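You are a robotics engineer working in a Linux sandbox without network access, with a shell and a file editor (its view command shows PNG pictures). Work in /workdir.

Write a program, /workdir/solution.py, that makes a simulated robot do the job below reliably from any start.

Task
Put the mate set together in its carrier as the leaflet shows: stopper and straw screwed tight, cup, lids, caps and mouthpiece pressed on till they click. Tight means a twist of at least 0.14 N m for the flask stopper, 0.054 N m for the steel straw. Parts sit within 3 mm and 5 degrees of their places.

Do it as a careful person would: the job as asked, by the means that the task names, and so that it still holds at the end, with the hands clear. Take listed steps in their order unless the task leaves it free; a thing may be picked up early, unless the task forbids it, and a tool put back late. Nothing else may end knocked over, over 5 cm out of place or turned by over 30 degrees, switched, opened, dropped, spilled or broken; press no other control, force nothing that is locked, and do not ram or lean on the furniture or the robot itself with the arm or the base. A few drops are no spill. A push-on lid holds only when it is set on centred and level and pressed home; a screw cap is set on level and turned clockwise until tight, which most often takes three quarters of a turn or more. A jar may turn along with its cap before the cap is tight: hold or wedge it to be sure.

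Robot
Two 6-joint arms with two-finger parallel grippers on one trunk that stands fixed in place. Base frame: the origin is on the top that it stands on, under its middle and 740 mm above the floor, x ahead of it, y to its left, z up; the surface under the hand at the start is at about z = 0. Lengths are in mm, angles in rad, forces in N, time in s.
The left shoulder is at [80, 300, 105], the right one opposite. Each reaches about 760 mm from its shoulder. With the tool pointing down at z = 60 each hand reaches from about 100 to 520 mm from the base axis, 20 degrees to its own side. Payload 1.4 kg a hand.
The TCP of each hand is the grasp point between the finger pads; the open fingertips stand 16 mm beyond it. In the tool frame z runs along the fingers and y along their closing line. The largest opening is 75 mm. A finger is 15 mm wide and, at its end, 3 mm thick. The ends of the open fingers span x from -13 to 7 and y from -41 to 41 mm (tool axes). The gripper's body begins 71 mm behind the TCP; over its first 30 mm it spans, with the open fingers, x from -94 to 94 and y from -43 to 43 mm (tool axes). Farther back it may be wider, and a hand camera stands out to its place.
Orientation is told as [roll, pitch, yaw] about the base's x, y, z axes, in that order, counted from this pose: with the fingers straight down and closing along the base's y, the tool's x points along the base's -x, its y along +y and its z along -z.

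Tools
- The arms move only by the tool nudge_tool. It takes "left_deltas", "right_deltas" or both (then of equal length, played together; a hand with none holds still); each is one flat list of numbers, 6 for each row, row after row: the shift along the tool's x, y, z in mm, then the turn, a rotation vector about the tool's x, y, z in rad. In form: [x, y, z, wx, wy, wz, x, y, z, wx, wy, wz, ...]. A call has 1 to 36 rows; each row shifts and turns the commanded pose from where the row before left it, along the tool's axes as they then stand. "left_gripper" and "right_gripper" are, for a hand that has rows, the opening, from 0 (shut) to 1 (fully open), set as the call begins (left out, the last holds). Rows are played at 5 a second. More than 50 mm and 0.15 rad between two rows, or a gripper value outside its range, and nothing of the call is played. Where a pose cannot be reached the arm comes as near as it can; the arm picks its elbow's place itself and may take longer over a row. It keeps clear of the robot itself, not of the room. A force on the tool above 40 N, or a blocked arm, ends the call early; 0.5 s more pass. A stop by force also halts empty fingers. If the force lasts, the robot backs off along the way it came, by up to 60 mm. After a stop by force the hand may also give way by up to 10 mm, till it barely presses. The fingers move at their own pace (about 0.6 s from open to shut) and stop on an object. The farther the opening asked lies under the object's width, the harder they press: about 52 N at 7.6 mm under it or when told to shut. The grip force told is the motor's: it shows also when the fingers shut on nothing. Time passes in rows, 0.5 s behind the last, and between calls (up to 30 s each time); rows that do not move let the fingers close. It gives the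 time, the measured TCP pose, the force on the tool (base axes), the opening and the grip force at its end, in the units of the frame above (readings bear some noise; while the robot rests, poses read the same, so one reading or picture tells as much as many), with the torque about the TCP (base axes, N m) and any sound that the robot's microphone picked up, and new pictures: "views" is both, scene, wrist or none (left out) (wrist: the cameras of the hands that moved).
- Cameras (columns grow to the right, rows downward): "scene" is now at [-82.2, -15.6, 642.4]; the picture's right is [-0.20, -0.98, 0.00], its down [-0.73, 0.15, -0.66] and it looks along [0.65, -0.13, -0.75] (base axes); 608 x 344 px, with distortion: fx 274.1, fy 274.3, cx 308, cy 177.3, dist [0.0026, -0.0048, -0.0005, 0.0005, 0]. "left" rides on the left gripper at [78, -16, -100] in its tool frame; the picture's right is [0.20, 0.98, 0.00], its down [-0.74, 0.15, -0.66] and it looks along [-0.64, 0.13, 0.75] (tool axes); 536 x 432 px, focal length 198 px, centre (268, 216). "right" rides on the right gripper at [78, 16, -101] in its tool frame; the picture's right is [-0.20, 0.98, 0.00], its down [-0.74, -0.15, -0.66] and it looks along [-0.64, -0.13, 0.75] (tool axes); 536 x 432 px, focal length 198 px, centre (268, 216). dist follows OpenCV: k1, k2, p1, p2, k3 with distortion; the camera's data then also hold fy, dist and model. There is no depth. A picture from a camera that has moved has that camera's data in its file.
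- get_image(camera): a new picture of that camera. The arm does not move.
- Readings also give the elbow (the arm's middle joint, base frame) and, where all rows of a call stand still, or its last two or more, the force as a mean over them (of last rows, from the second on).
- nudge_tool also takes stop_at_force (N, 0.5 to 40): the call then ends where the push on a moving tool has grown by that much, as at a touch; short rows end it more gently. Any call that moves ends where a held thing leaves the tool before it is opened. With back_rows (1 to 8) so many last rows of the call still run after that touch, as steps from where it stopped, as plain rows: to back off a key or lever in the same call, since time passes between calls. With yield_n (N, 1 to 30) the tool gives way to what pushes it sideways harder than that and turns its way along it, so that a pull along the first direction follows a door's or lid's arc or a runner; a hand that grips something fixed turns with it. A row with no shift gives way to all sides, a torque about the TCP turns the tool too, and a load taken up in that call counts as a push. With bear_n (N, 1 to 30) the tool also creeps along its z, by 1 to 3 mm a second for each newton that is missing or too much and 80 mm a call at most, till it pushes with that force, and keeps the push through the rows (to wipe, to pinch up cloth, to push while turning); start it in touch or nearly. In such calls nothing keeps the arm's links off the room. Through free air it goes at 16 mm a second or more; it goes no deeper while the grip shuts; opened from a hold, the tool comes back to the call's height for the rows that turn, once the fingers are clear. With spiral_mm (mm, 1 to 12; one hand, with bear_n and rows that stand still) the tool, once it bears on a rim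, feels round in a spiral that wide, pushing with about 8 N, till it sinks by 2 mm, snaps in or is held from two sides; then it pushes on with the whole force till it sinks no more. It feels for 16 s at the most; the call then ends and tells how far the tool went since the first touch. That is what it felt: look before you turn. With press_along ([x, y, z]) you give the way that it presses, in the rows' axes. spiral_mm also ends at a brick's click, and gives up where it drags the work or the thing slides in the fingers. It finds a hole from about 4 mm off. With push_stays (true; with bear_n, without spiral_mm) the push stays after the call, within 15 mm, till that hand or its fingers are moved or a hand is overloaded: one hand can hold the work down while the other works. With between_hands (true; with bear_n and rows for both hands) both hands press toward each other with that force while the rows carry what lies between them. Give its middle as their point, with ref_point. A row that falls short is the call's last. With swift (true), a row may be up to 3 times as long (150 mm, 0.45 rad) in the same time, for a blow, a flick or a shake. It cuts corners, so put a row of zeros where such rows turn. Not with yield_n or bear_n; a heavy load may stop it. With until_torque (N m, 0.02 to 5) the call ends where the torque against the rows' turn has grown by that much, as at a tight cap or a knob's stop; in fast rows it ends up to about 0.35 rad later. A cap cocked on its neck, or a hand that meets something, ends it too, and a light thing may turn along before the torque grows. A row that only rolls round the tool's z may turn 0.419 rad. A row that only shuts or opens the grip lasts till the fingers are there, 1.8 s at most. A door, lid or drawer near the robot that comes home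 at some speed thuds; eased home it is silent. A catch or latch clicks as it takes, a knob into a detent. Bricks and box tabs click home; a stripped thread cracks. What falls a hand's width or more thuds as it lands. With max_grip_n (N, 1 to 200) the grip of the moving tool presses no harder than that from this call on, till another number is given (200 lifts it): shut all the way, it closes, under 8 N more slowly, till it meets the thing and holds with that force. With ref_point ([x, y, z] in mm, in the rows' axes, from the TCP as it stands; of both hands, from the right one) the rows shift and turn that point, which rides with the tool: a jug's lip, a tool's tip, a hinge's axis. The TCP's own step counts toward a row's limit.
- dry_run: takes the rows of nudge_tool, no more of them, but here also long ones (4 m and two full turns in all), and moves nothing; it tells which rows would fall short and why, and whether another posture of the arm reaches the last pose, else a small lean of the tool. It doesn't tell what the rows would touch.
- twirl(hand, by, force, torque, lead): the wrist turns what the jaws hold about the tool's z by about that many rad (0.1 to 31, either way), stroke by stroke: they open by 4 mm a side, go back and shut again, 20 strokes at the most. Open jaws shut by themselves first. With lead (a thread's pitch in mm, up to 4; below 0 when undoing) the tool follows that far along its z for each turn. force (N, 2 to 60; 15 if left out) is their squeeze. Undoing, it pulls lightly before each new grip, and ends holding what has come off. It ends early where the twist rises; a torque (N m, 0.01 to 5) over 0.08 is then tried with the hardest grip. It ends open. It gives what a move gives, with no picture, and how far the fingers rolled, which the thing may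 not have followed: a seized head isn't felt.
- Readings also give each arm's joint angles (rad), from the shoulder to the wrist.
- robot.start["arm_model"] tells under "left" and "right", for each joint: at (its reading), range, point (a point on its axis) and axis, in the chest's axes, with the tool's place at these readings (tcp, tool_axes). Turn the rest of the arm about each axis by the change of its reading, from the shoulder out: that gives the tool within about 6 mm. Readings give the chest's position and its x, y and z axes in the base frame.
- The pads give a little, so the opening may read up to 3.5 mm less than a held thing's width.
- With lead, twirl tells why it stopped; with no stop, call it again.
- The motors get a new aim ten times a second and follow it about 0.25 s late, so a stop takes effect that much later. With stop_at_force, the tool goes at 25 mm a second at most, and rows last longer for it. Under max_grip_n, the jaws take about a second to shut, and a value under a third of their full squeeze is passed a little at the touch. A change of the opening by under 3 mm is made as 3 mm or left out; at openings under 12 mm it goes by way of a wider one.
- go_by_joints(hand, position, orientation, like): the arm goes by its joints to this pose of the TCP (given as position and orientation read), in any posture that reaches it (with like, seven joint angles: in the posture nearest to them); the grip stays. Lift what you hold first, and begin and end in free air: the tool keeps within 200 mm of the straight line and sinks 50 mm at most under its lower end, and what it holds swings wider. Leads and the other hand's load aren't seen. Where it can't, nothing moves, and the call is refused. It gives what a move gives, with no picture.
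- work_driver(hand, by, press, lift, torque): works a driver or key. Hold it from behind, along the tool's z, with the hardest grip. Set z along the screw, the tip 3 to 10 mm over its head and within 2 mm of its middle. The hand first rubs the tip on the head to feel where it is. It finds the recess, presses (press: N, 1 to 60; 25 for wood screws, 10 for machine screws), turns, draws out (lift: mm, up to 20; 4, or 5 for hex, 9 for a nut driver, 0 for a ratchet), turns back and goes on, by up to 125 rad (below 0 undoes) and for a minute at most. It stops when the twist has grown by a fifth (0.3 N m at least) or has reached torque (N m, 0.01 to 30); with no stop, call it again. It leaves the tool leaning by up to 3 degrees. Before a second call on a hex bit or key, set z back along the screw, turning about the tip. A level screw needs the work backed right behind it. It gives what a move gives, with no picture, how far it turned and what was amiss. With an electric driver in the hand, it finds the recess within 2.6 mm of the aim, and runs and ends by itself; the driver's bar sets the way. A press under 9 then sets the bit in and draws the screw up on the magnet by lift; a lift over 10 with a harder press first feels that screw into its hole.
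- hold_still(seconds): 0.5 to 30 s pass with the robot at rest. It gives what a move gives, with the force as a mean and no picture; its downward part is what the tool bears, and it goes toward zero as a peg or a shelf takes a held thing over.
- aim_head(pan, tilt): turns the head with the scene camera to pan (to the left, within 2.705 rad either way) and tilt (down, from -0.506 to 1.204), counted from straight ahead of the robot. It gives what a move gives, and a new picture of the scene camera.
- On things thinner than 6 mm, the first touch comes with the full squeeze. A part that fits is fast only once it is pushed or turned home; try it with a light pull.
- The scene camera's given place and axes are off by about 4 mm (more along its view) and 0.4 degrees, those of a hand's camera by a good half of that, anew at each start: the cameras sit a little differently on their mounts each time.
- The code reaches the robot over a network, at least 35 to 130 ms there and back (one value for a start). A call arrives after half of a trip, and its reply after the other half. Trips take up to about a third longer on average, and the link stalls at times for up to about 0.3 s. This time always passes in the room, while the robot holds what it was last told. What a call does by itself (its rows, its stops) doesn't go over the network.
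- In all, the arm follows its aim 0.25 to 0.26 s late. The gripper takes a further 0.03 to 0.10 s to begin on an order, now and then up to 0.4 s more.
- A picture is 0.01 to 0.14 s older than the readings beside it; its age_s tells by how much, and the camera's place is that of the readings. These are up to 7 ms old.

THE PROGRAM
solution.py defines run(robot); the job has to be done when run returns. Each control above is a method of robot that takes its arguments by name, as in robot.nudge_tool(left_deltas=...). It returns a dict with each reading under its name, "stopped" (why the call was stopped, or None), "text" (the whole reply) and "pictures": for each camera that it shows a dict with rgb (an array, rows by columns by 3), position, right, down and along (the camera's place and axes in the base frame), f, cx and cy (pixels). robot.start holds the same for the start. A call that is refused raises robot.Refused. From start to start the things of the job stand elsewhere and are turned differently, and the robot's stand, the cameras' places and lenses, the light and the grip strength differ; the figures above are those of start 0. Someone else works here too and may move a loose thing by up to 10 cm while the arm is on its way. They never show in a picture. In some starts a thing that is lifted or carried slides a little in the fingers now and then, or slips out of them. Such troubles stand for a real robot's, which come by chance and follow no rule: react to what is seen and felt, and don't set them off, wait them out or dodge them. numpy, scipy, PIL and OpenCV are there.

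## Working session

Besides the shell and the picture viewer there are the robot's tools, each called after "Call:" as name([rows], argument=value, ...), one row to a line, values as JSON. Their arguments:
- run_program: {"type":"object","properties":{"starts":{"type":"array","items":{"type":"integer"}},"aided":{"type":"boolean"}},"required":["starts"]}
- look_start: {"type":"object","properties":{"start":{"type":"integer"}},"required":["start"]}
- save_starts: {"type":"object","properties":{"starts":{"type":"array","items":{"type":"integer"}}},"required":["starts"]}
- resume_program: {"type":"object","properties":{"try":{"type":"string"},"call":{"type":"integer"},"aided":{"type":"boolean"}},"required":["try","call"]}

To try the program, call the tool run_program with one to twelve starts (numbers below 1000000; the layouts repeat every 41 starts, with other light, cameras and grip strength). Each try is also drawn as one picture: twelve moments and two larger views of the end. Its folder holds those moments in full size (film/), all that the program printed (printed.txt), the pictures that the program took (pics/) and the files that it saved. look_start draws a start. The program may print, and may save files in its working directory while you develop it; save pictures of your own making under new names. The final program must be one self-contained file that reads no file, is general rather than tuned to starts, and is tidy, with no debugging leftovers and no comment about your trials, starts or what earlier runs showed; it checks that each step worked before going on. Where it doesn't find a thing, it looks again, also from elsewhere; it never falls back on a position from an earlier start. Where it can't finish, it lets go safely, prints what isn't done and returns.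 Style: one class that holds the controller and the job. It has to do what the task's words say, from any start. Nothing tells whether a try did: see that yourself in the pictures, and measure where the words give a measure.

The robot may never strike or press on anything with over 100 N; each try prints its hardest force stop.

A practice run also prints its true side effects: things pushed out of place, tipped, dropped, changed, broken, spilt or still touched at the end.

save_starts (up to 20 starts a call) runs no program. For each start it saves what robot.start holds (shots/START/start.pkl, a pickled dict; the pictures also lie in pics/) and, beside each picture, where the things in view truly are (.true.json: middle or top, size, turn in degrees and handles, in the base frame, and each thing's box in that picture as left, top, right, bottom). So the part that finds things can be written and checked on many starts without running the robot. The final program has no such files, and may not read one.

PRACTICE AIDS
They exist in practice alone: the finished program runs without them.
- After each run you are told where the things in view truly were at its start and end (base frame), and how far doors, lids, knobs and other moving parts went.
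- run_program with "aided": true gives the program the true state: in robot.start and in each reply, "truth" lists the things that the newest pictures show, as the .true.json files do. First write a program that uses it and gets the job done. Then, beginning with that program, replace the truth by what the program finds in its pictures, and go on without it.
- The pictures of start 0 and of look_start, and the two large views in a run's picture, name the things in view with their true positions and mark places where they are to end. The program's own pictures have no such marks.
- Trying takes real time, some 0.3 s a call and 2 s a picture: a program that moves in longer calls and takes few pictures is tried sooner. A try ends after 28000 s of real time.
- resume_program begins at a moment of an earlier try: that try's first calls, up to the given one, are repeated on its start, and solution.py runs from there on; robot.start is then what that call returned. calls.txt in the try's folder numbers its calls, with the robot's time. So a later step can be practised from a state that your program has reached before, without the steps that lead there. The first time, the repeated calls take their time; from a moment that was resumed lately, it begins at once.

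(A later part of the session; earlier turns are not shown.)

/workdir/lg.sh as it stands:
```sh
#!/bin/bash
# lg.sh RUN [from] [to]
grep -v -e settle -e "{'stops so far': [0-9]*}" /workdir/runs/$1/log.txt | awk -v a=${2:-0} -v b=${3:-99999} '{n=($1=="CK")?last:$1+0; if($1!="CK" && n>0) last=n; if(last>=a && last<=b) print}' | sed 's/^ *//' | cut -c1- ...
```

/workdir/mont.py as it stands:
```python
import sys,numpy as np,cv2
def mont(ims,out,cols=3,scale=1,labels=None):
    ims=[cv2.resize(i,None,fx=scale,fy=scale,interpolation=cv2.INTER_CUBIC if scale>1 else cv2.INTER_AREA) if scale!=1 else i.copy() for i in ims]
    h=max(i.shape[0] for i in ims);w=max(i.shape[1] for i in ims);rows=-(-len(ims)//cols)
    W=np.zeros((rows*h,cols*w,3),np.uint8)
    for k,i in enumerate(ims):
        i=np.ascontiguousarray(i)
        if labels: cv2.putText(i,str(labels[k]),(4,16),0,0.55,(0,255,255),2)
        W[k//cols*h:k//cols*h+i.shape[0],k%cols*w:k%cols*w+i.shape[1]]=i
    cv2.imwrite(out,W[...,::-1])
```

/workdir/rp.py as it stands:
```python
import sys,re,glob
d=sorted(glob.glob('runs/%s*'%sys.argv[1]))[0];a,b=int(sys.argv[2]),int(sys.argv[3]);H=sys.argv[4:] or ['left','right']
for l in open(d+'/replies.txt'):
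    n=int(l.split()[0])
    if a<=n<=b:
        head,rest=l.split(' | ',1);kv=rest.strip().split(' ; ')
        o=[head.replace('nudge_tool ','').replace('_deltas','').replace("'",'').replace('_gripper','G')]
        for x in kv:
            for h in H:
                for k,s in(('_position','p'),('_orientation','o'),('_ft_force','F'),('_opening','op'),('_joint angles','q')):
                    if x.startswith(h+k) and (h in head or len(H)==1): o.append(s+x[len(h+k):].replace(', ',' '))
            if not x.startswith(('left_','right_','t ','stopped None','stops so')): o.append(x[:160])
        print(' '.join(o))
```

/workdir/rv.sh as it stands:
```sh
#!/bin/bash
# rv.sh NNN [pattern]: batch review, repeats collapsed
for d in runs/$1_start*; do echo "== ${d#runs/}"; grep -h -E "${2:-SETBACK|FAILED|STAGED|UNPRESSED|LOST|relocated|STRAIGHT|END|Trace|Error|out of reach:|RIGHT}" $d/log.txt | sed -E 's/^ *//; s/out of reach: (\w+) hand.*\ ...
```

Call:
run_program(starts=[86,88,89,93,96,97,98,99], aided=true)

```text
start 86: the program ran to its end; ended at 1875 s after 833 calls; force stops 0; side effects: none; picture: runs/036_start86/film.png
truly, at the start (base frame, mm): mate carrier middle [261.0, 22.0, 37.0], turned 174.0 degrees; red flask middle [372.0, 352.0, 93.0], turned 157.0 degrees; yerba tin middle [201.0, 195.0, 50.0], turned -146.0 degrees; sugar tin middle [80.0, -147.0, 39.0], turned -176.0 degrees; wooden mate cup middle [508.0, -373.0, 44.0], turned -57.0 degrees; straw filter middle [192.0, -76.0, 26.0], turned -49.0 degrees; flask stopper middle [320.0, 202.0, 16.0], turned -5.0 degrees; steel flask cup middle [546.0, 302.0, 27.0], turned 19.0 degrees; green pouring lid middle [414.0, 223.0, 21.0], turned 26.0 degrees; green spout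 cap middle [300.0, 292.0, 9.0], turned -84.0 degrees; yellow pouring lid middle [419.0, -91.0, 21.0], turned 108.0 degrees; yellow spout cap middle [344.0, -106.0, 9.0], turned 168.0 degrees; steel straw middle [229.0, -367.0, 72.0], turned -126.0 degrees; straw holder middle [229.0, -367.0, 20.0], turned -36.0 degrees; leaflet middle [607.0, -23.0, 133.0], turned -92.0 degrees
truly, at the end (base frame, mm): mate carrier middle [261.0, 22.0, 37.0], turned 174.0 degrees; red flask middle [385.0, 10.0, 107.0], turned 95.0 degrees; yerba tin middle [306.0, 17.0, 64.0], turned 167.0 degrees; sugar tin middle [238.0, 26.0, 53.0], turned -162.0 degrees; wooden mate cup middle [171.0, 31.0, 58.0], turned 94.0 degrees; straw filter middle [117.0, 38.0, 40.0], turned -8.0 degrees; steel flask cup middle [385.0, 10.0, 198.0], turned -23.0 degrees; green pouring lid middle [306.0, 17.0, 128.0], turned 13.0 degrees; green spout cap middle [306.0, 17.0, 145.0], turned -96.0 degrees; yellow pouring lid middle [238.0, 26.0, 106.0], turned 36.0 degrees; yellow spout cap middle [238.0, 26.0, 123.0], turned 166.0 degrees; steel straw middle [117.0, 38.0, 122.0], turned 43.0 degrees; blue mouthpiece middle [117.0, 38.0, 185.0], turned 27.0 degrees
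The mate set is put together.

start 88: the program ran to its end; ended at 2117 s after 959 calls; force stops 0; side effects: none; picture: runs/036_start88/film.png
truly, at the start (base frame, mm): mate carrier middle [249.0, -21.0, 37.0], turned 1.0 degrees; red flask middle [574.0, 253.0, 93.0], turned -29.0 degrees; yerba tin middle [466.0, 183.0, 50.0], turned -151.0 degrees; wooden mate cup middle [510.0, -98.0, 44.0], turned 90.0 degrees; straw filter middle [274.0, -235.0, 26.0], turned -99.0 degrees; flask stopper middle [447.0, 371.0, 16.0], turned -42.0 degrees; steel flask cup middle [363.0, 405.0, 27.0], turned 157.0 degrees; green pouring lid middle [197.0, 217.0, 21.0], turned -122.0 degrees; green spout cap middle [291.0, 161.0, 9.0], turned -15.0 degrees; yellow pouring lid middle [391.0, -145.0, 21.0], turned -130.0 degrees; yellow spout cap middle [305.0, -187.0, 9.0], turned 37.0 degrees; steel straw middle [470.0, -366.0, 72.0], turned -76.0 degrees; blue mouthpiece middle [482.0, -414.0, 42.0], turned -76.0 degrees; straw holder middle [470.0, -366.0, 20.0], turned 14.0 degrees; leaflet middle [668.0, -121.0, 133.0], turned -87.0 degrees
truly, at the end (base frame, mm): mate carrier middle [249.0, -21.0, 37.0], turned 1.0 degrees; red flask middle [125.0, -25.0, 107.0], turned -134.0 degrees; yerba tin middle [203.0, -22.0, 64.0], turned 171.0 degrees; sugar tin middle [273.0, -21.0, 53.0], turned -64.0 degrees; wooden mate cup middle [341.0, -20.0, 58.0], turned 42.0 degrees; steel flask cup middle [125.0, -25.0, 198.0], turned 58.0 degrees; green pouring lid middle [203.0, -22.0, 128.0], turned 100.0 degrees; green spout cap middle [203.0, -22.0, 145.0], turned -94.0 degrees; yellow pouring lid middle [273.0, -21.0, 106.0], turned -113.0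 degrees; yellow spout cap middle [273.0, -21.0, 123.0], turned 65.0 degrees; steel straw middle [395.0, -18.0, 122.0], turned -6.0 degrees; blue mouthpiece middle [395.0, -18.0, 185.0], turned -21.0 degrees
The mate set is put together.

start 89: the program ran to its end; ended at 1854 s after 835 calls; force stops 0; side effects: none; picture: runs/036_start89/film.png
truly, at the start (base frame, mm): mate carrier middle [166.0, 44.0, 37.0], turned -102.0 degrees; red flask middle [639.0, 426.0, 93.0], turned -100.0 degrees; yerba tin middle [409.0, 235.0, 50.0], turned -158.0 degrees; sugar tin middle [506.0, -93.0, 39.0], turned 22.0 degrees; wooden mate cup middle [373.0, -105.0, 44.0], turned 116.0 degrees; straw filter middle [280.0, -209.0, 26.0], turned 140.0 degrees; flask stopper middle [414.0, 600.0, 16.0], turned -56.0 degrees; steel flask cup middle [469.0, 453.0, 27.0], turned 149.0 degrees; green pouring lid middle [379.0, 368.0, 21.0], turned -10.0 degrees; green spout cap middle [394.0, -4.0, 9.0], turned -180.0 degrees; yellow pouring lid middle [442.0, 132.0, 21.0], turned -173.0 degrees; yellow spout cap middle [528.0, -263.0, 9.0], turned -108.0 degrees; steel straw middle [383.0, -252.0, 72.0], turned -90.0 degrees; blue mouthpiece middle [383.0, -302.0, 42.0], turned -90.0 degrees; straw holder middle [383.0, -252.0, 20.0], turned 0.0 degrees; leaflet middle [672.0, 74.0, 133.0], turned -92.0 degrees
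truly, at the end (base frame, mm): mate carrier middle [166.0, 44.0, 37.0], turned -102.0 degrees; red flask middle [191.0, 165.0, 107.0], turned -127.0 degrees; yerba tin middle [176.0, 88.0, 64.0], turned 153.0 degrees; sugar tin middle [161.0, 19.0, 53.0], turned 70.0 degrees; wooden mate cup middle [146.0, -47.0, 58.0], turned 156.0 degrees; straw filter middle [136.0, -100.0, 40.0], turned -102.0 degrees; steel flask cup middle [191.0, 165.0, 198.0], turned 85.0 degrees; green pouring lid middle [176.0, 88.0, 128.0], turned -95.0 degrees; green spout cap middle [176.0, 88.0, 145.0], turned -148.0 degrees; yellow pouring lid middle [161.0, 19.0, 106.0], turned 141.0 degrees; yellow spout cap middle [161.0, 19.0, 123.0], turned -51.0 degrees; steel straw middle [136.0, -100.0, 122.0], turned -6.0 degrees; blue mouthpiece middle [135.0, -100.0, 185.0], turned -21.0 degrees
The mate set is put together.

start 93: the program ran to its end; ended at 2594 s after 1146 calls; force stops 0; side effects: none; picture: runs/036_start93/film.png
truly, at the start (base frame, mm): mate carrier middle [314.0, -202.0, 37.0], turned -90.0 degrees; red flask middle [155.0, 1.0, 93.0], turned 39.0 degrees; yerba tin middle [463.0, 44.0, 50.0], turned 167.0 degrees; sugar tin middle [309.0, -669.0, 39.0], turned -19.0 degrees; wooden mate cup middle [502.0, -494.0, 44.0], turned -152.0 degrees; straw filter middle [217.0, -229.0, 26.0], turned 100.0 degrees; flask stopper middle [477.0, -185.0, 16.0], turned 29.0 degrees; steel flask cup middle [237.0, 137.0, 27.0], turned 89.0 degrees; green pouring lid middle [408.0, 303.0, 21.0], turned -127.0 degrees; green spout cap middle [381.0, 93.0, 9.0], turned 160.0 degrees; yellow spout cap middle [308.0, -436.0, 9.0], turned -81.0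 degrees; steel straw middle [382.0, -523.0, 72.0], turned -77.0 degrees; blue mouthpiece middle [394.0, -572.0, 42.0], turned -77.0 degrees; straw holder middle [382.0, -523.0, 20.0], turned 13.0 degrees
truly, at the end (base frame, mm): mate carrier middle [314.0, -202.0, 37.0], turned -90.0 degrees; red flask middle [315.0, -79.0, 107.0], turned 55.0 degrees; yerba tin middle [314.0, -156.0, 64.0], turned 140.0 degrees; sugar tin middle [314.0, -225.0, 53.0], turned 54.0 degrees; wooden mate cup middle [315.0, -295.0, 58.0], turned -10.0 degrees; straw filter middle [314.0, -348.0, 40.0], turned 89.0 degrees; steel flask cup middle [315.0, -79.0, 198.0], turned 60.0 degrees; green pouring lid middle [314.0, -156.0, 128.0], turned 168.0 degrees; green spout cap middle [314.0, -156.0, 145.0], turned -177.0 degrees; yellow pouring lid middle [314.0, -225.0, 106.0], turned -30.0 degrees; yellow spout cap middle [314.0, -225.0, 123.0], turned -12.0 degrees; steel straw middle [314.0, -348.0, 122.0], turned -20.0 degrees; blue mouthpiece middle [314.0, -348.0, 185.0], turned -48.0 degrees
The mate set is put together.

start 96: the program ran to its end; ended at 1955 s after 853 calls; force stops 0; side effects: none; picture: runs/036_start96/film.png
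truly, at the start (base frame, mm): mate carrier middle [257.0, 10.0, 37.0], turned -7.0 degrees; red flask middle [428.0, 316.0, 93.0], turned 109.0 degrees; yerba tin middle [302.0, 343.0, 50.0], turned 23.0 degrees; wooden mate cup middle [542.0, -443.0, 44.0], turned -142.0 degrees; straw filter middle [406.0, -416.0, 26.0], turned 112.0 degrees; flask stopper middle [496.0, 161.0, 16.0], turned 164.0 degrees; steel flask cup middle [296.0, 236.0, 27.0], turned -143.0 degrees; green pouring lid middle [246.0, 485.0, 21.0], turned 107.0 degrees; green spout cap middle [454.0, 235.0, 9.0], turned -38.0 degrees; yellow pouring lid middle [491.0, -155.0, 21.0], turned 3.0 degrees; yellow spout cap middle [201.0, -249.0, 9.0], turned -26.0 degrees; steel straw middle [475.0, -280.0, 72.0], turned -76.0 degrees; blue mouthpiece middle [488.0, -329.0, 42.0], turned -76.0 degrees; straw holder middle [475.0, -280.0, 20.0], turned 14.0 degrees; leaflet middle [661.0, 19.0, 133.0], turned -90.0 degrees
truly, at the end (base frame, mm): mate carrier middle [257.0, 10.0, 37.0], turned -7.0 degrees; red flask middle [133.0, 25.0, 107.0], turned 30.0 degrees; yerba tin middle [212.0, 15.0, 64.0], turned -49.0 degrees; sugar tin middle [279.0, 7.0, 53.0], turned 47.0 degrees; wooden mate cup middle [349.0, 0.0, 58.0], turned -102.0 degrees; steel flask cup middle [133.0, 25.0, 198.0], turned 158.0 degrees; green pouring lid middle [212.0, 15.0, 128.0], turned 12.0 degrees; green spout cap middle [212.0, 15.0, 145.0], turned -148.0 degrees; yellow pouring lid middle [279.0, 7.0, 106.0], turned 20.0 degrees; yellow spout cap middle [279.0, 7.0, 123.0], turned 32.0 degrees; steel straw middle [402.0, -6.0, 122.0], turned -5.0 degrees; blue mouthpiece middle [402.0, -6.0, 185.0], turned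 -31.0 degrees
The mate set is put together.

start 97: the program ran to its end; ended at 2131 s after 908 calls; force stops 0; side effects: none; picture: runs/036_start97/film.png
truly, at the start (base frame, mm): mate carrier middle [291.0, 29.0, 37.0], turned -82.0 degrees; red flask middle [453.0, 94.0, 93.0], turned 62.0 degrees; yerba tin middle [468.0, 398.0, 50.0], turned -57.0 degrees; sugar tin middle [633.0, -425.0, 39.0], turned 151.0 degrees; wooden mate cup middle [513.0, -320.0, 44.0], turned -174.0 degrees; straw filter middle [259.0, -337.0, 26.0], turned 94.0 degrees; flask stopper middle [405.0, 295.0, 16.0], turned -149.0 degrees; steel flask cup middle [426.0, -69.0, 27.0], turned -97.0 degrees; green pouring lid middle [259.0, 330.0, 21.0], turned 155.0 degrees; green spout cap middle [475.0, 195.0, 9.0], turned 18.0 degrees; yellow pouring lid middle [526.0, -27.0, 21.0], turned 105.0 degrees; yellow spout cap middle [504.0, -427.0, 9.0], turned -151.0 degrees; steel straw middle [401.0, -297.0, 72.0], turned -74.0 degrees; blue mouthpiece middle [415.0, -345.0, 42.0], turned -75.0 degrees; straw holder middle [402.0, -297.0, 20.0], turned 15.0 degrees; leaflet middle [681.0, 35.0, 133.0], turned -90.0 degrees
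truly, at the end (base frame, mm): mate carrier middle [291.0, 29.0, 37.0], turned -82.0 degrees; red flask middle [274.0, 151.0, 107.0], turned 34.0 degrees; yerba tin middle [283.0, 74.0, 64.0], turned -115.0 degrees; sugar tin middle [294.0, 5.0, 53.0], turned -156.0 degrees; wooden mate cup middle [303.0, -62.0, 58.0], turned -70.0 degrees; straw filter middle [311.0, -116.0, 40.0], turned 97.0 degrees; steel flask cup middle [274.0, 151.0, 198.0], turned -63.0 degrees; green pouring lid middle [283.0, 74.0, 128.0], turned 79.0 degrees; green spout cap middle [283.0, 74.0, 145.0], turned 79.0 degrees; yellow pouring lid middle [294.0, 5.0, 106.0], turned 116.0 degrees; yellow spout cap middle [294.0, 5.0, 123.0], turned -72.0 degrees; steel straw middle [311.0, -116.0, 122.0], turned -28.0 degrees; blue mouthpiece middle [311.0, -116.0, 185.0], turned -32.0 degrees
The mate set is put together.

start 98: the program ran to its end; ended at 1819 s after 783 calls; force stops 0; side effects: none; picture: runs/036_start98/film.png
truly, at the start (base frame, mm): mate carrier middle [202.0, 40.0, 37.0], turned -87.0 degrees; red flask middle [418.0, 436.0, 93.0], turned 22.0 degrees; yerba tin middle [198.0, 602.0, 50.0], turned -179.0 degrees; sugar tin middle [288.0, -281.0, 39.0], turned -60.0 degrees; wooden mate cup middle [381.0, 5.0, 44.0], turned 99.0 degrees; straw filter middle [570.0, -201.0, 26.0], turned 97.0 degrees; flask stopper middle [450.0, 128.0, 16.0], turned -157.0 degrees; steel flask cup middle [242.0, 508.0, 27.0], turned -162.0 degrees; green pouring lid middle [412.0, 534.0, 21.0], turned -86.0 degrees; green spout cap middle [372.0, 263.0, 9.0], turned 35.0 degrees; yellow pouring lid middle [513.0, -153.0, 21.0], turned -86.0 degrees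; yellow spout cap middle [459.0, -245.0, 9.0], turned -170.0 degrees; steel straw middle [348.0, -122.0, 72.0], turned -95.0 degrees; blue mouthpiece middle [343.0, -172.0, 42.0], turned -95.0 degrees; straw holder middle [348.0, -122.0, 20.0], turned -5.0 degrees; leaflet middle [609.0, 161.0, 133.0], turned -91.0 degrees
truly, at the end (base frame, mm): mate carrier middle [202.0, 40.0, 37.0], turned -87.0 degrees; red flask middle [195.0, 165.0, 107.0], turned -25.0 degrees; yerba tin middle [199.0, 86.0, 64.0], turned 58.0 degrees; sugar tin middle [203.0, 17.0, 53.0], turned -2.0 degrees; wooden mate cup middle [208.0, -52.0, 58.0], turned 74.0 degrees; straw filter middle [211.0, -105.0, 40.0], turned 91.0 degrees; steel flask cup middle [195.0, 165.0, 198.0], turned 103.0 degrees; green pouring lid middle [199.0, 86.0, 128.0], turned -177.0 degrees; green spout cap middle [199.0, 86.0, 145.0], turned -15.0 degrees; yellow pouring lid middle [203.0, 17.0, 106.0], turned -41.0 degrees; yellow spout cap middle [203.0, 17.0, 123.0], turned -114.0 degrees; steel straw middle [211.0, -105.0, 122.0], turned -55.0 degrees; blue mouthpiece middle [211.0, -106.0, 185.0], turned -68.0 degrees
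The mate set is put together.

start 99: the program ran to its end; ended at 1990 s after 887 calls; force stops 0; side effects: none; picture: runs/036_start99/film.png
truly, at the start (base frame, mm): mate carrier middle [205.0, -50.0, 37.0], turned 84.0 degrees; red flask middle [340.0, 28.0, 93.0], turned -16.0 degrees; yerba tin middle [412.0, 397.0, 50.0], turned 136.0 degrees; sugar tin middle [231.0, -493.0, 39.0], turned 0.0 degrees; wooden mate cup middle [172.0, -339.0, 44.0], turned -38.0 degrees; straw filter middle [372.0, -553.0, 26.0], turned 33.0 degrees; flask stopper middle [373.0, -153.0, 16.0], turned 73.0 degrees; steel flask cup middle [342.0, -307.0, 27.0], turned 11.0 degrees; green pouring lid middle [408.0, 240.0, 21.0], turned 12.0 degrees; green spout cap middle [455.0, 90.0, 9.0], turned 62.0 degrees; yellow pouring lid middle [345.0, -492.0, 21.0], turned -93.0 degrees; yellow spout cap middle [540.0, -516.0, 9.0], turned 70.0 degrees; steel straw middle [466.0, -366.0, 72.0], turned -81.0 degrees; blue mouthpiece middle [474.0, -416.0, 42.0], turned -81.0 degrees; straw holder middle [466.0, -366.0, 20.0], turned 9.0 degrees
truly, at the end (base frame, mm): mate carrier middle [205.0, -50.0, 37.0], turned 84.0 degrees; red flask middle [192.0, -174.0, 107.0], turned -56.0 degrees; yerba tin middle [200.0, -95.0, 64.0], turned 49.0 degrees; sugar tin middle [208.0, -27.0, 53.0], turned 110.0 degrees; wooden mate cup middle [217.0, 41.0, 58.0], turned 126.0 degrees; straw filter middle [222.0, 95.0, 40.0], turned 82.0 degrees; steel flask cup middle [192.0, -174.0, 198.0], turned 12.0 degrees; green pouring lid middle [200.0, -95.0, 128.0], turned -49.0 degrees; green spout cap middle [200.0, -95.0, 145.0], turned 8.0 degrees; yellow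 pouring lid middle [208.0, -27.0, 106.0], turned 2.0 degrees; yellow spout cap middle [208.0, -27.0, 123.0], turned 156.0 degrees; steel straw middle [222.0, 95.0, 122.0], turned 29.0 degrees; blue mouthpiece middle [222.0, 95.0, 185.0], turned 1.0 degrees
The mate set is put together.
```

```bash
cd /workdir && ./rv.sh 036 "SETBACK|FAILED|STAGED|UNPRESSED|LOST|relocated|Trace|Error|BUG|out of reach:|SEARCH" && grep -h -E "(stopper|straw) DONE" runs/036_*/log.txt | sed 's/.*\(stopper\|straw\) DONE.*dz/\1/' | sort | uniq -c
```

```text
== 036_start86
27 SEARCH filter filter yaw -49 z 0 tilt 0 xy [192.0, -76.0]
391 SETBACK stopper : the stopper is not where it was | stopper:64
395 relocated stopper by 65 stopper yaw -1 z 0 tilt 0 xy [349.0, 143.0] [350.89 142.61]
== 036_start88
27 SEARCH filter filter yaw -99 z 0 tilt 0 xy [274.0, -235.0]
591 SETBACK stopper : the fingers missed the stopper | stopper:6 leaflet:7
901 SETBACK green cap : the green cap is not where it was | green cap:92 leaflet:7
905 relocated green cap by 92 green cap yaw -10 z 0 tilt 0 xy [214.0, 110.0] [215.96 107.4 ]
915 OOR left the arm would meet the robot's body
915 SETBACK green cap : the left hand was stopped short of its place | leaflet:7
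916 OOR left the arm would meet the robot's body
== 036_start89
27 SEARCH filter filter yaw 140 z 0 tilt 0 xy [280.0, -209.0]
== 036_start93
27 SEARCH filter filter yaw 100 z 0 tilt 0 xy [217.0, -229.0]
400 SETBACK mate cup : the mate cup does not go into its place | mate cup:20
428 relocated mate cup by 29 mate cup yaw -130 z -13 tilt 84 xy [486.0, -472.0] [ 530.91 -508.17]
431 SEARCH mate cup mate cup yaw -130 z -13 tilt 84 xy [486.0, -472.0]
437 relocated mate cup by 28 mate cup yaw -130 z -13 tilt 84 xy [486.0, -472.0] [ 527.46 -480.47]
437 relocated mate cup by 19 mate cup yaw -130 z -13 tilt 84 xy [486.0, -472.0] [ 521.81 -498.63]
451 SETBACK mate cup : no clear way for the right hand | 
469 SEARCH mate cup mate cup yaw -129 z -14 tilt 84 xy [485.0, -477.0]
476 relocated mate cup by 0 mate cup yaw -129 z -14 tilt 84 xy [485.0, -477.0] [ 522.67 -500.71]
508 SEARCH mate cup mate cup yaw -138 z -12 tilt 84 xy [168.0, -116.0]
515 relocated mate cup by 0 mate cup yaw -138 z -12 tilt 84 xy [168.0, -116.0] [ 199.55 -145.29]
== 036_start96
27 SEARCH filter filter yaw 112 z 0 tilt 0 xy [406.0, -416.0]
542 SETBACK yellow lid : the fingers missed the yellow lid | green cap:7 yellow lid:70 mouthpiece:7 holder:7 leaflet:9
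548 SEARCH yellow lid yellow lid yaw -2 z 0 tilt 0 xy [535.0, -108.0]
555 relocated yellow lid by 65 yellow lid yaw -2 z 0 tilt 0 xy [535.0, -108.0] [ 534.58 -114.78]
== 036_start97
27 SEARCH filter filter yaw 94 z 0 tilt 0 xy [259.0, -337.0]
778 SEARCH holder holder yaw 16 z 0 tilt 0 xy [401.0, -297.0]
== 036_start98
27 SEARCH filter filter yaw 97 z 0 tilt 0 xy [570.0, -201.0]
== 036_start99
27 SEARCH filter filter yaw 33 z 0 tilt 0 xy [372.0, -553.0]
      8 stopper -0.2 tilt 0
      8 straw -0.2 tilt 0
```

```bash
cd /workdir && ./lg.sh 036_start93 285 432 | cut -c1-165 | head -64
```

```text
289 SLIP? mate cup 0 moved [-0.  0. -0.] turn 0.0 err [-14.8 -12.1 -10.4] lean 0.1 true 36
289 unshown mate cup
294 SLIP? mate cup 0 moved [-0. -0. -0.] turn 0.0 err [-15.3 -12.6 -10.3] lean 0.1 true 36
294 unshown mate cup
294 mate cup lined up 2 cams off [ 0.8 -0.6 25.6] lean 0.1 true [16. 12.] dz 21.0 tilt 36
298 mate cup lowered F[-0. -0. -0.] T[ 0.08 -0.07  0.04] op 51.9 g 36 off [ 0.1  3.  18.4] lean 0.9 true [19. 12.] dz 14.0 tilt 37
299 SLIP? mate cup 0 moved [-0. -0. -0.] turn 0.0 err [-14.8 -12.4 -10.6] lean 0.9 true 37
299 unshown mate cup
302 SLIP? mate cup 0 moved [ 0.  0. -0.] turn 0.0 err [-15.5 -12.6 -10.4] lean 0.2 true 36
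302 unshown mate cup
307 SLIP? mate cup 0 moved [-0.  0. -0.] turn 0.0 err [-15.3 -12.6 -10. ] lean 0.2 true 36
307 unshown mate cup
309 SLIP? mate cup 0 moved [-0.  0. -0.] turn 0.0 err [-15.  -12.5 -10.3] lean 0.1 true 36
309 unshown mate cup
311 SLIP? mate cup 0 moved [-0. -0. -0.] turn 0.0 err [-14.7 -12.9 -10.4] lean 0.0 true 36
311 unshown mate cup
316 SLIP? mate cup 0 moved [ 0. -0. -0.] turn 0.0 err [-15.2 -12.2 -10.3] lean 0.1 true 36
316 unshown mate cup
318 SLIP? mate cup 0 moved [-0.  0. -0.] turn 0.0 err [-14.9 -12.9 -10.1] lean 0.1 true 36
318 unshown mate cup
318 mate cup lined up 2 cams off [ 0.2 -0.3 25.3] lean 0.1 true [16. 13.] dz 20.0 tilt 36
322 mate cup lowered F[-2.  1.  1.] T[-0.02 -0.05 -0.03] op 51.9 g 36 off [ 0.7 -0.  18.6] lean 0.7 true [16. 13.] dz 14.0 tilt 37
323 SLIP? mate cup 0 moved [-0. -0. -0.] turn 0.0 err [-14.8 -12.9 -10.3] lean 0.8 true 37
323 unshown mate cup
326 SLIP? mate cup 0 moved [-0.  0. -0.] turn 0.0 err [-14.6 -12.6 -10.3] lean 0.2 true 36
326 unshown mate cup
331 SLIP? mate cup 0 moved [-0.  0. -0.] turn 0.0 err [-15.1 -12.6 -10. ] lean 0.1 true 36
331 unshown mate cup
335 SLIP? mate cup 0 moved [-0. -0. -0.] turn 0.0 err [-15.3 -12.8 -10. ] lean 0.2 true 36
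335 unshown mate cup
337 SLIP? mate cup 0 moved [-0.  0. -0.] turn 0.0 err [-14.8 -12.8 -10.2] lean 0.2 true 36
337 unshown mate cup
340 SLIP? mate cup 0 moved [-0.  0. -0.] turn 0.0 err [-14.8 -12.9 -10. ] lean 0.0 true 36
340 unshown mate cup
344 SLIP? mate cup 0 moved [ 0. -0.  0.] turn 0.0 err [-14.7 -13.1 -10.3] lean 0.1 true 36
344 unshown mate cup
344 mate cup lined up 2 cams off [-0.7  0.  25.6] lean 0.1 true [16. 14.] dz 21.0 tilt 36
348 mate cup lowered F[-2.  2. -2.] T[-0.04 -0.02 -0.02] op 51.9 g 36 off [-0.2  2.3 18.6] lean 1.0 true [18. 13.] dz 14.0 tilt 37
349 SLIP? mate cup 0 moved [-0. -0. -0.] turn 0.0 err [-14.8 -12.5 -10.4] lean 1.0 true 37
349 unshown mate cup
352 SLIP? mate cup 0 moved [-0.  0. -0.] turn 0.0 err [-15.  -12.4 -10. ] lean 0.0 true 36
352 unshown mate cup
357 SLIP? mate cup 0 moved [-0.  0. -0.] turn 0.0 err [-15.2 -12.5  -9.8] lean 0.2 true 36
357 unshown mate cup
359 SLIP? mate cup 0 moved [-0.  0. -0.] turn 0.0 err [-15.3 -12.2 -10.3] lean 0.3 true 36
359 unshown mate cup
362 SLIP? mate cup 0 moved [-0. -0. -0.] turn 0.0 err [-15.3 -12.7 -10. ] lean 0.0 true 36
362 unshown mate cup
367 SLIP? mate cup 0 moved [-0.  0.  0.] turn 0.0 err [-15.  -13.1 -10. ] lean 0.2 true 36
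367 unshown mate cup
371 SLIP? mate cup 0 moved [ 0. -0. -0.] turn 0.0 err [-14.6 -12.1 -10.2] lean 0.1 true 36
371 unshown mate cup
371 mate cup lined up 2 cams off [ 0.3 -0.1 25.8] lean 0.1 true [16. 12.] dz 21.0 tilt 36
375 mate cup lowered F[-2.  1. -1.] T[-0.02 -0.09 -0.06] op 51.9 g 36 off [ 0.   2.8 18.8] lean 0.8 true [19. 13.] dz 14.0 tilt 37
376 SLIP? mate cup 0 moved [-0. -0. -0.] turn 0.0 err [-14.9 -12.5 -10.2] lean 0.9 true 37
376 unshown mate cup
379 SLIP? mate cup 0 moved [-0.  0. -0.] turn 0.0 err [-15.1 -12.5  -9.8] lean 0.3 true 36
379 unshown mate cup
384 SLIP? mate cup 0 moved [ 0.  0. -0.] turn 0.0 err [-15.3 -12.7 -10.1] lean 0.4 true 36
384 unshown mate cup
386 SLIP? mate cup 0 moved [-0. -0. -0.] turn 0.0 err [-15.2 -13.   -9.8] lean 0.3 true 36
386 unshown mate cup
391 SLIP? mate cup 0 moved [-0.  0.  0.] turn 0.0 err [-15.  -13.   -9.9] lean 0.1 true 36
391 unshown mate cup
```

```bash
cd /workdir && ./lg.sh 036_start88 560 600 | cut -c1-150 | tail -8; python rp.py 036_start88 584 592 left | cut -c1-130;  python rp.py 036_start88 584 592 right | cut -c1-130 | tail -6; ./lg.sh 036_start88 905 935 | cut -c1-250 | head; echo; ./lg.sh 036_start96 525 548 | cut -c1-150; awk '$1>=529 && $1<=542' runs/036_start96/fits.txt | grep -o -E "^[0-9]+ [a-z]+|yellow lid:[^ ]*" | tr '\n' ' '; echo; awk '$1>=770 && $1<=790' runs/036_start97/fits.txt | grep -o -E "^[0-9]+ [a-z]+|(holder|mouthpiece):[^ ]*" | tr '\n' ' '
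```

```text
566 stroke 1.4 push 3 F[-1. -0.  1.] T[-0.02 -0.1   0.09] op 37.0 g 32 z 224.8 lean 0.1/0
572 stroke 1.4 push 3 F[-0. -3.  2.] T[-0.02 -0.12  0.12] op 36.6 g 35 z 225.3 lean 0.1/0
577 stroke 1.4 push 3 F[-0. -1.  2.] T[ 0.06 -0.03  0.14] op 37.0 g 35 z 223.4 lean 0.1/0
582 !! stopped in row 4 (right hand): the torque grew by the amount asked; the commanded pose is now the measured one
582 stroke 1.4 push 3 F[-3. -1.  1.] T[ 0.14  0.07 -0.21] op 36.6 g 32 z 222.7 lean 0.1/0
591 SETBACK stopper : the fingers missed the stopper | stopper:6 leaflet:7 | missed set()
CK recover call 594 1965s wait 1843 cpu 85 t 1379 rss 329
594 ASSEMBLE stopper
584 {rightG: 0.712, right: 2} p [113.7 -26.3 159.4] o [0.744 -1.531 -2.342] F [-0.1 0.5 0.0] op 57.4 q [1.232 -0.599 0.0 2.871 -0.
585 {right: 5} p [113.7 -26.3 159.4] o [0.736 -1.531 -2.333] F [-0.1 -0.7 0.0] op 57.4 q [1.232 -0.599 0.0 2.871 -0.67 1.206 -0.03
586 {views: wrist, right: 1} p [113.7 -26.3 159.4] o [0.735 -1.53 -2.332] F [0.7 0.0 -0.3] op 57.4 q [1.232 -0.599 0.0 2.871 -0.67
587 {right: 8} p [113.7 -26.3 159.4] o [0.728 -1.531 -2.325] F [-0.3 0.0 -0.7] op 57.4 q [1.232 -0.599 0.0 2.871 -0.67 1.206 -0.03
588 {right: 8} p [113.8 -26.3 159.4] o [0.723 -1.531 -2.319] F [-0.7 0.6 0.5] op 57.4 q [1.232 -0.599 0.0 2.871 -0.67 1.206 -0.038
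589 {max_grip_n: 35, rightG: 0.0, right: 6} p [112.9 -26.1 159.6] o [0.848 -1.527 -2.452] F [1.1 -0.2 -0.6] op 57.4 q [1.232 -0.59
590 {leftG: 1.0, left: 2} p [114.5 -26.0 158.2] o [0.717 -1.525 -2.309] F [-0.1 -0.6 -1.3] op 74.4 q [1.234 -0.599 0.0 2.871 -0.66
591 {left: 6} p [113.4 26.5 164.0] o [0.782 -1.531 -2.37] F [-0.5 0.5 -1.1] op 74.4 q [1.103 -1.002 0.0 2.941 -0.335 1.084 -0.044]
592 {left: 7} p [112.7 26.5 227.6] o [0.665 -1.529 -2.255] F [0.7 0.6 -1.4] op 74.4 q [1.105 -1.0 0.0 2.683 -0.073 1.086 -0.044]
587 {right: 8} p [130.2 -44.8 214.1] o [0.087 -0.646 2.119] F [0.1 1.3 0.1] op 53.6 q [1.061 -0.157 0.0 1.653 1.379 0.97 -1.004]
588 {right: 8} p [131.0 -43.5 216.2] o [0.092 -0.642 2.124] F [-0.1 1.6 0.1] op 53.6 q [1.061 -0.14 0.0 1.627 1.398 0.969 -1.014]
589 {max_grip_n: 35, rightG: 0.0, right: 6} p [130.4 -43.1 217.3] o [0.082 -0.647 2.136] F [1.7 0.5 -0.3] op 43.3 q [1.063 -0.147 
590 {leftG: 1.0, left: 2} p [130.6 -42.9 217.4] o [0.08 -0.647 2.138] F [0.3 0.0 -0.3] op 42.9 q [1.063 -0.147 0.0 1.63 1.393 0.96
591 {left: 6} p [130.6 -42.9 217.4] o [0.08 -0.647 2.138] F [0.0 0.0 1.1] op 42.9 q [1.063 -0.147 0.0 1.63 1.393 0.969 -1.019]
592 {left: 7} p [130.6 -42.9 217.4] o [0.08 -0.647 2.138] F [1.0 0.2 1.3] op 42.9 q [1.063 -0.147 0.0 1.63 1.393 0.969 -1.019]
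905 relocated green cap by 92 green cap yaw -10 z 0 tilt 0 xy [214.0, 110.0] [215.96 107.4 ]
905 plan left merit 11.3 [212.05 112.22  19.88  -0.89   0.6 ] [208.53 -20.29 156.49  -2.35   0.6 ] green lid 0.2s
915 out of reach: left hand out of reach, approached as far as the arm can: row 4 (row 4: the arm would meet the robot's body; short by 3.0 mm and 0.0 rad)
915 !! {'left hand out of reach, approached as far as the arm can': "row 4 (row 4: the arm would meet the robot's body; short by 3.0 mm and 0.0 rad)"}
915 SETBACK green cap : the left hand was stopped short of its place | leaflet:7 | missed set()
916 out of reach: left hand out of reach, approached as far as the arm can: row 1 (row 1: the arm would meet the robot's body; short by 4.0 mm and 0.017 rad)
916 !! {'left hand out of reach, approached as far as the arm can': "row 1 (row 1: the arm would meet the robot's body; short by 4.0 mm and 0.017 rad)"}
CK recover call 917 2658s wait 2496 cpu 127 t 2028 rss 329
917 ASSEMBLE green cap
918 plan left merit 11.3 [211.54 113.24  19.88  -0.89   0.6 ] [208.51 -20.34 156.42  -2.35   0.6 ] green lid 0.2s

525 stopper DONE off [ 0.1 -0.   0.2] lean 0.3 true [0. 0.] dz -0.2 tilt 0
CK stopper call 525 1766s wait 1652 cpu 78 t 1260 rss 329
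525 ASSEMBLE yellow lid
526 plan right merit 13.6 [ 487.91 -162.59   27.08    0.51    0.2 ] [278.75   1.69 111.93   0.54   0.2 ] sugar tin 0.2s
542 SETBACK yellow lid : the fingers missed the yellow lid | green cap:7 yellow lid:70 mouthpiece:7 holder:7 leaflet:9 | missed {'yellow lid'}
CK recover call 544 1817s wait 1701 cpu 80 t 1302 rss 329
544 ASSEMBLE yellow lid
548 SEARCH yellow lid yellow lid yaw -2 z 0 tilt 0 xy [535.0, -108.0]
530 right yellow lid:83/0.83/0.4 533 right yellow lid:85/0.82/0.2 537 right yellow lid:90/0.07/0.2! 541 right yellow lid:92/0.06/0.2! 
771 left holder:83/0.89/1.0 mouthpiece:16/0.43/0.4! 771 right 772 scene holder:31/0.11/0.1! 780 right holder:89/0.89/1.4 mouthpiece:38/0.79/0.6 782 right holder:104/0.90/1.5 mouthpiece:37/0.82/0.6 784 right holder:93/0.94/2.5 mouthpiece:36/0.78/1.3 786 right holder:83/0.97/2.5 mouthpiece:38/0.84/1.2 789 right holder:84/0.97/2.2 mouthpiece:38/0.86/1.0 
```

```bash
cd /workdir && ./lg.sh 036_start93 235 288 | cut -c1-165 | grep -v unshown | head -14; ./lg.sh 036_start93 400 432 | grep -v -E "unshown|SLIP" | cut -c1-165 | head; python rp.py 036_start93 262 278 right | cut -c1-130; python vz.py 036_start93 255 290 "mate cup" 5 90
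```

```text
238 SLIP? mate cup 0 moved [0. 0. 0.] turn 0.0 err [-4.5 -4.5 35.5] lean 6.2 true 3
243 SLIP? mate cup 0 moved [  2.1   7.7 -32.4] turn 7.5 err [-4.3 -0.4 -5.8] lean 1.7 true 0
248 SLIP? mate cup 0 moved [-0. -0. -0.] turn 0.0 err [-17.  -11.5  -7.7] lean 5.8 true 31
253 SLIP? mate cup 0 moved [-0.  0. -0.] turn 0.0 err [-15.3 -12.3  -9.4] lean 2.4 true 35
258 SLIP? mate cup 0 moved [-0. -0. -0.] turn 0.0 err [-15.3 -12.8 -10.4] lean 0.4 true 37
263 SLIP? mate cup 0 moved [-0. -0. -0.] turn 0.0 err [-14.6 -12.1 -10.2] lean 0.2 true 36
263 mate cup lined up 2 cams off [ 0.5  0.3 25.8] lean 0.2 true [16. 12.] dz 21.0 tilt 36
267 mate cup lowered F[-1.  1.  0.] T[ 0.02 -0.08  0.01] op 51.9 g 35 off [-0.3  3.1 18.2] lean 1.2 true [19. 13.] dz 14.0 tilt 38
268 SLIP? mate cup 0 moved [-0. -0. -0.] turn 0.0 err [-15.3 -12.6 -10.7] lean 1.3 true 38
271 SLIP? mate cup 0 moved [-0.  0. -0.] turn 0.0 err [-14.8 -12.2 -10.1] lean 0.3 true 37
277 SLIP? mate cup 0 moved [-0.  0. -0.] turn 0.0 err [-14.6 -12.1 -10.2] lean 0.2 true 36
279 SLIP? mate cup 0 moved [-0. -0. -0.] turn 0.0 err [-15.5 -12.8 -10.2] lean 0.1 true 36
284 SLIP? mate cup 0 moved [ 0. -0. -0.] turn 0.0 err [-15.3 -12.9 -10. ] lean 0.2 true 36
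400 SETBACK mate cup : the mate cup does not go into its place | mate cup:20 | missed {'mate cup'}
417 mate cup lined up 1 cams off [198.8 187.8  -9.2] lean 0.2 true [ 205. -209.] dz -15.0 tilt 36
421 mate cup lowered F[-1.  1. -0.] T[ 0.   -0.12 -0.05] op 51.9 g 36 off [199.5 190.6 -19.2] lean 1.0 true [ 207. -210.] dz -24.0 tilt 37
421 mate cup delivered off [199.5 190.6 -19.2] lean 1.0 true [ 207. -210.] dz -24.0 tilt 37
CK recover call 426 1325s wait 1190 cpu 99 t 962 rss 329
426 ASSEMBLE mate cup
428 relocated mate cup by 29 mate cup yaw -130 z -13 tilt 84 xy [486.0, -472.0] [ 530.91 -508.17]
431 SEARCH mate cup mate cup yaw -130 z -13 tilt 84 xy [486.0, -472.0]
262 {right: 8} p [305.0 -298.8 124.6] o [0.0 -0.46 0.747] F [0.9 -1.1 -0.8] op 51.9 q [-0.101 -0.286 0.0 2.077 1.033 1.23 -0.792]
263 {views: wrist, right: 1, left: 1} p [305.0 -298.8 124.6] o [0.0 -0.46 0.747] F [0.9 -0.2 0.3] op 51.9 q [-0.101 -0.286 0.0 2.0
264 {right: 4} p [304.6 -299.2 118.9] o [0.0 -0.46 0.747] F [0.3 -0.8 0.3] op 51.9 q [-0.103 -0.288 0.0 2.1 1.012 1.23 -0.794]
265 {right: 4} p [304.9 -299.4 117.2] o [-0.003 -0.464 0.747] F [0.5 -0.1 4.0] op 51.9 q [-0.105 -0.29 0.0 2.11 1.002 1.229 -0.794
266 {right: 4} p [306.1 -298.6 116.1] o [-0.017 -0.48 0.756] F [-0.6 -0.2 3.0] op 51.9 q [-0.103 -0.304 0.0 2.128 0.977 1.225 -0.7
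267 {right: 3} p [306.2 -298.5 116.4] o [-0.012 -0.477 0.754] F [-1.3 0.6 0.0] op 51.9 q [-0.103 -0.298 0.0 2.121 0.984 1.227 -0.7
268 {views: wrist, right: 1, left: 1} p [306.2 -298.5 116.4] o [-0.012 -0.477 0.754] F [-0.2 -0.2 0.2] op 51.9 q [-0.103 -0.298 0.
269 {right: 5} p [304.3 -298.7 133.2] o [0.005 -0.464 0.744] F [-0.3 0.9 -1.4] op 51.9 q [-0.105 -0.286 0.0 2.044 1.07 1.223 -0.79
270 {leftG: 1.0, left: 5} p [303.9 -298.6 133.7] o [0.007 -0.464 0.744] F [-1.2 0.5 -1.5] op 51.9 q [-0.105 -0.286 0.0 2.04 1.073 
271 {views: wrist, right: 1, left: 1} p [303.9 -298.6 133.7] o [0.007 -0.464 0.744] F [0.8 0.3 -2.5] op 51.9 q [-0.105 -0.286 0.0 
272 aim_head {pan: -0.3706347118186846, tilt: 0.9} p [303.9 -298.6 133.8] o [0.005 -0.464 0.744] F [0.6 0.5 -1.6] op 51.9 q [-0.10
273 {right: 8} p [304.1 -298.9 126.4] o [0.007 -0.462 0.74] F [1.2 0.2 -1.0] op 51.9 q [-0.105 -0.286 0.0 2.07 1.045 1.225 -0.792]
274 {right: 8} p [305.8 -299.2 127.2] o [0.007 -0.455 0.744] F [1.3 -0.5 -0.5] op 51.9 q [-0.103 -0.276 0.0 2.058 1.051 1.23 -0.79
275 {right: 8} p [304.1 -299.8 127.2] o [0.004 -0.462 0.744] F [0.7 0.6 -0.4] op 51.9 q [-0.108 -0.288 0.0 2.068 1.047 1.225 -0.79
276 {right: 8} p [305.4 -298.6 126.8] o [0.007 -0.461 0.742] F [0.7 0.4 -1.0] op 51.9 q [-0.103 -0.279 0.0 2.063 1.045 1.225 -0.79
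277 {views: wrist, right: 1, left: 1} p [305.4 -298.6 126.8] o [0.007 -0.461 0.742] F [1.2 0.7 -0.9] op 51.9 q [-0.103 -0.279 0.0 
278 {right: 8} p [305.3 -299.3 124.7] o [0.004 -0.463 0.747] F [0.4 0.7 -0.6] op 51.9 q [-0.105 -0.283 0.0 2.073 1.035 1.225 -0.79
```

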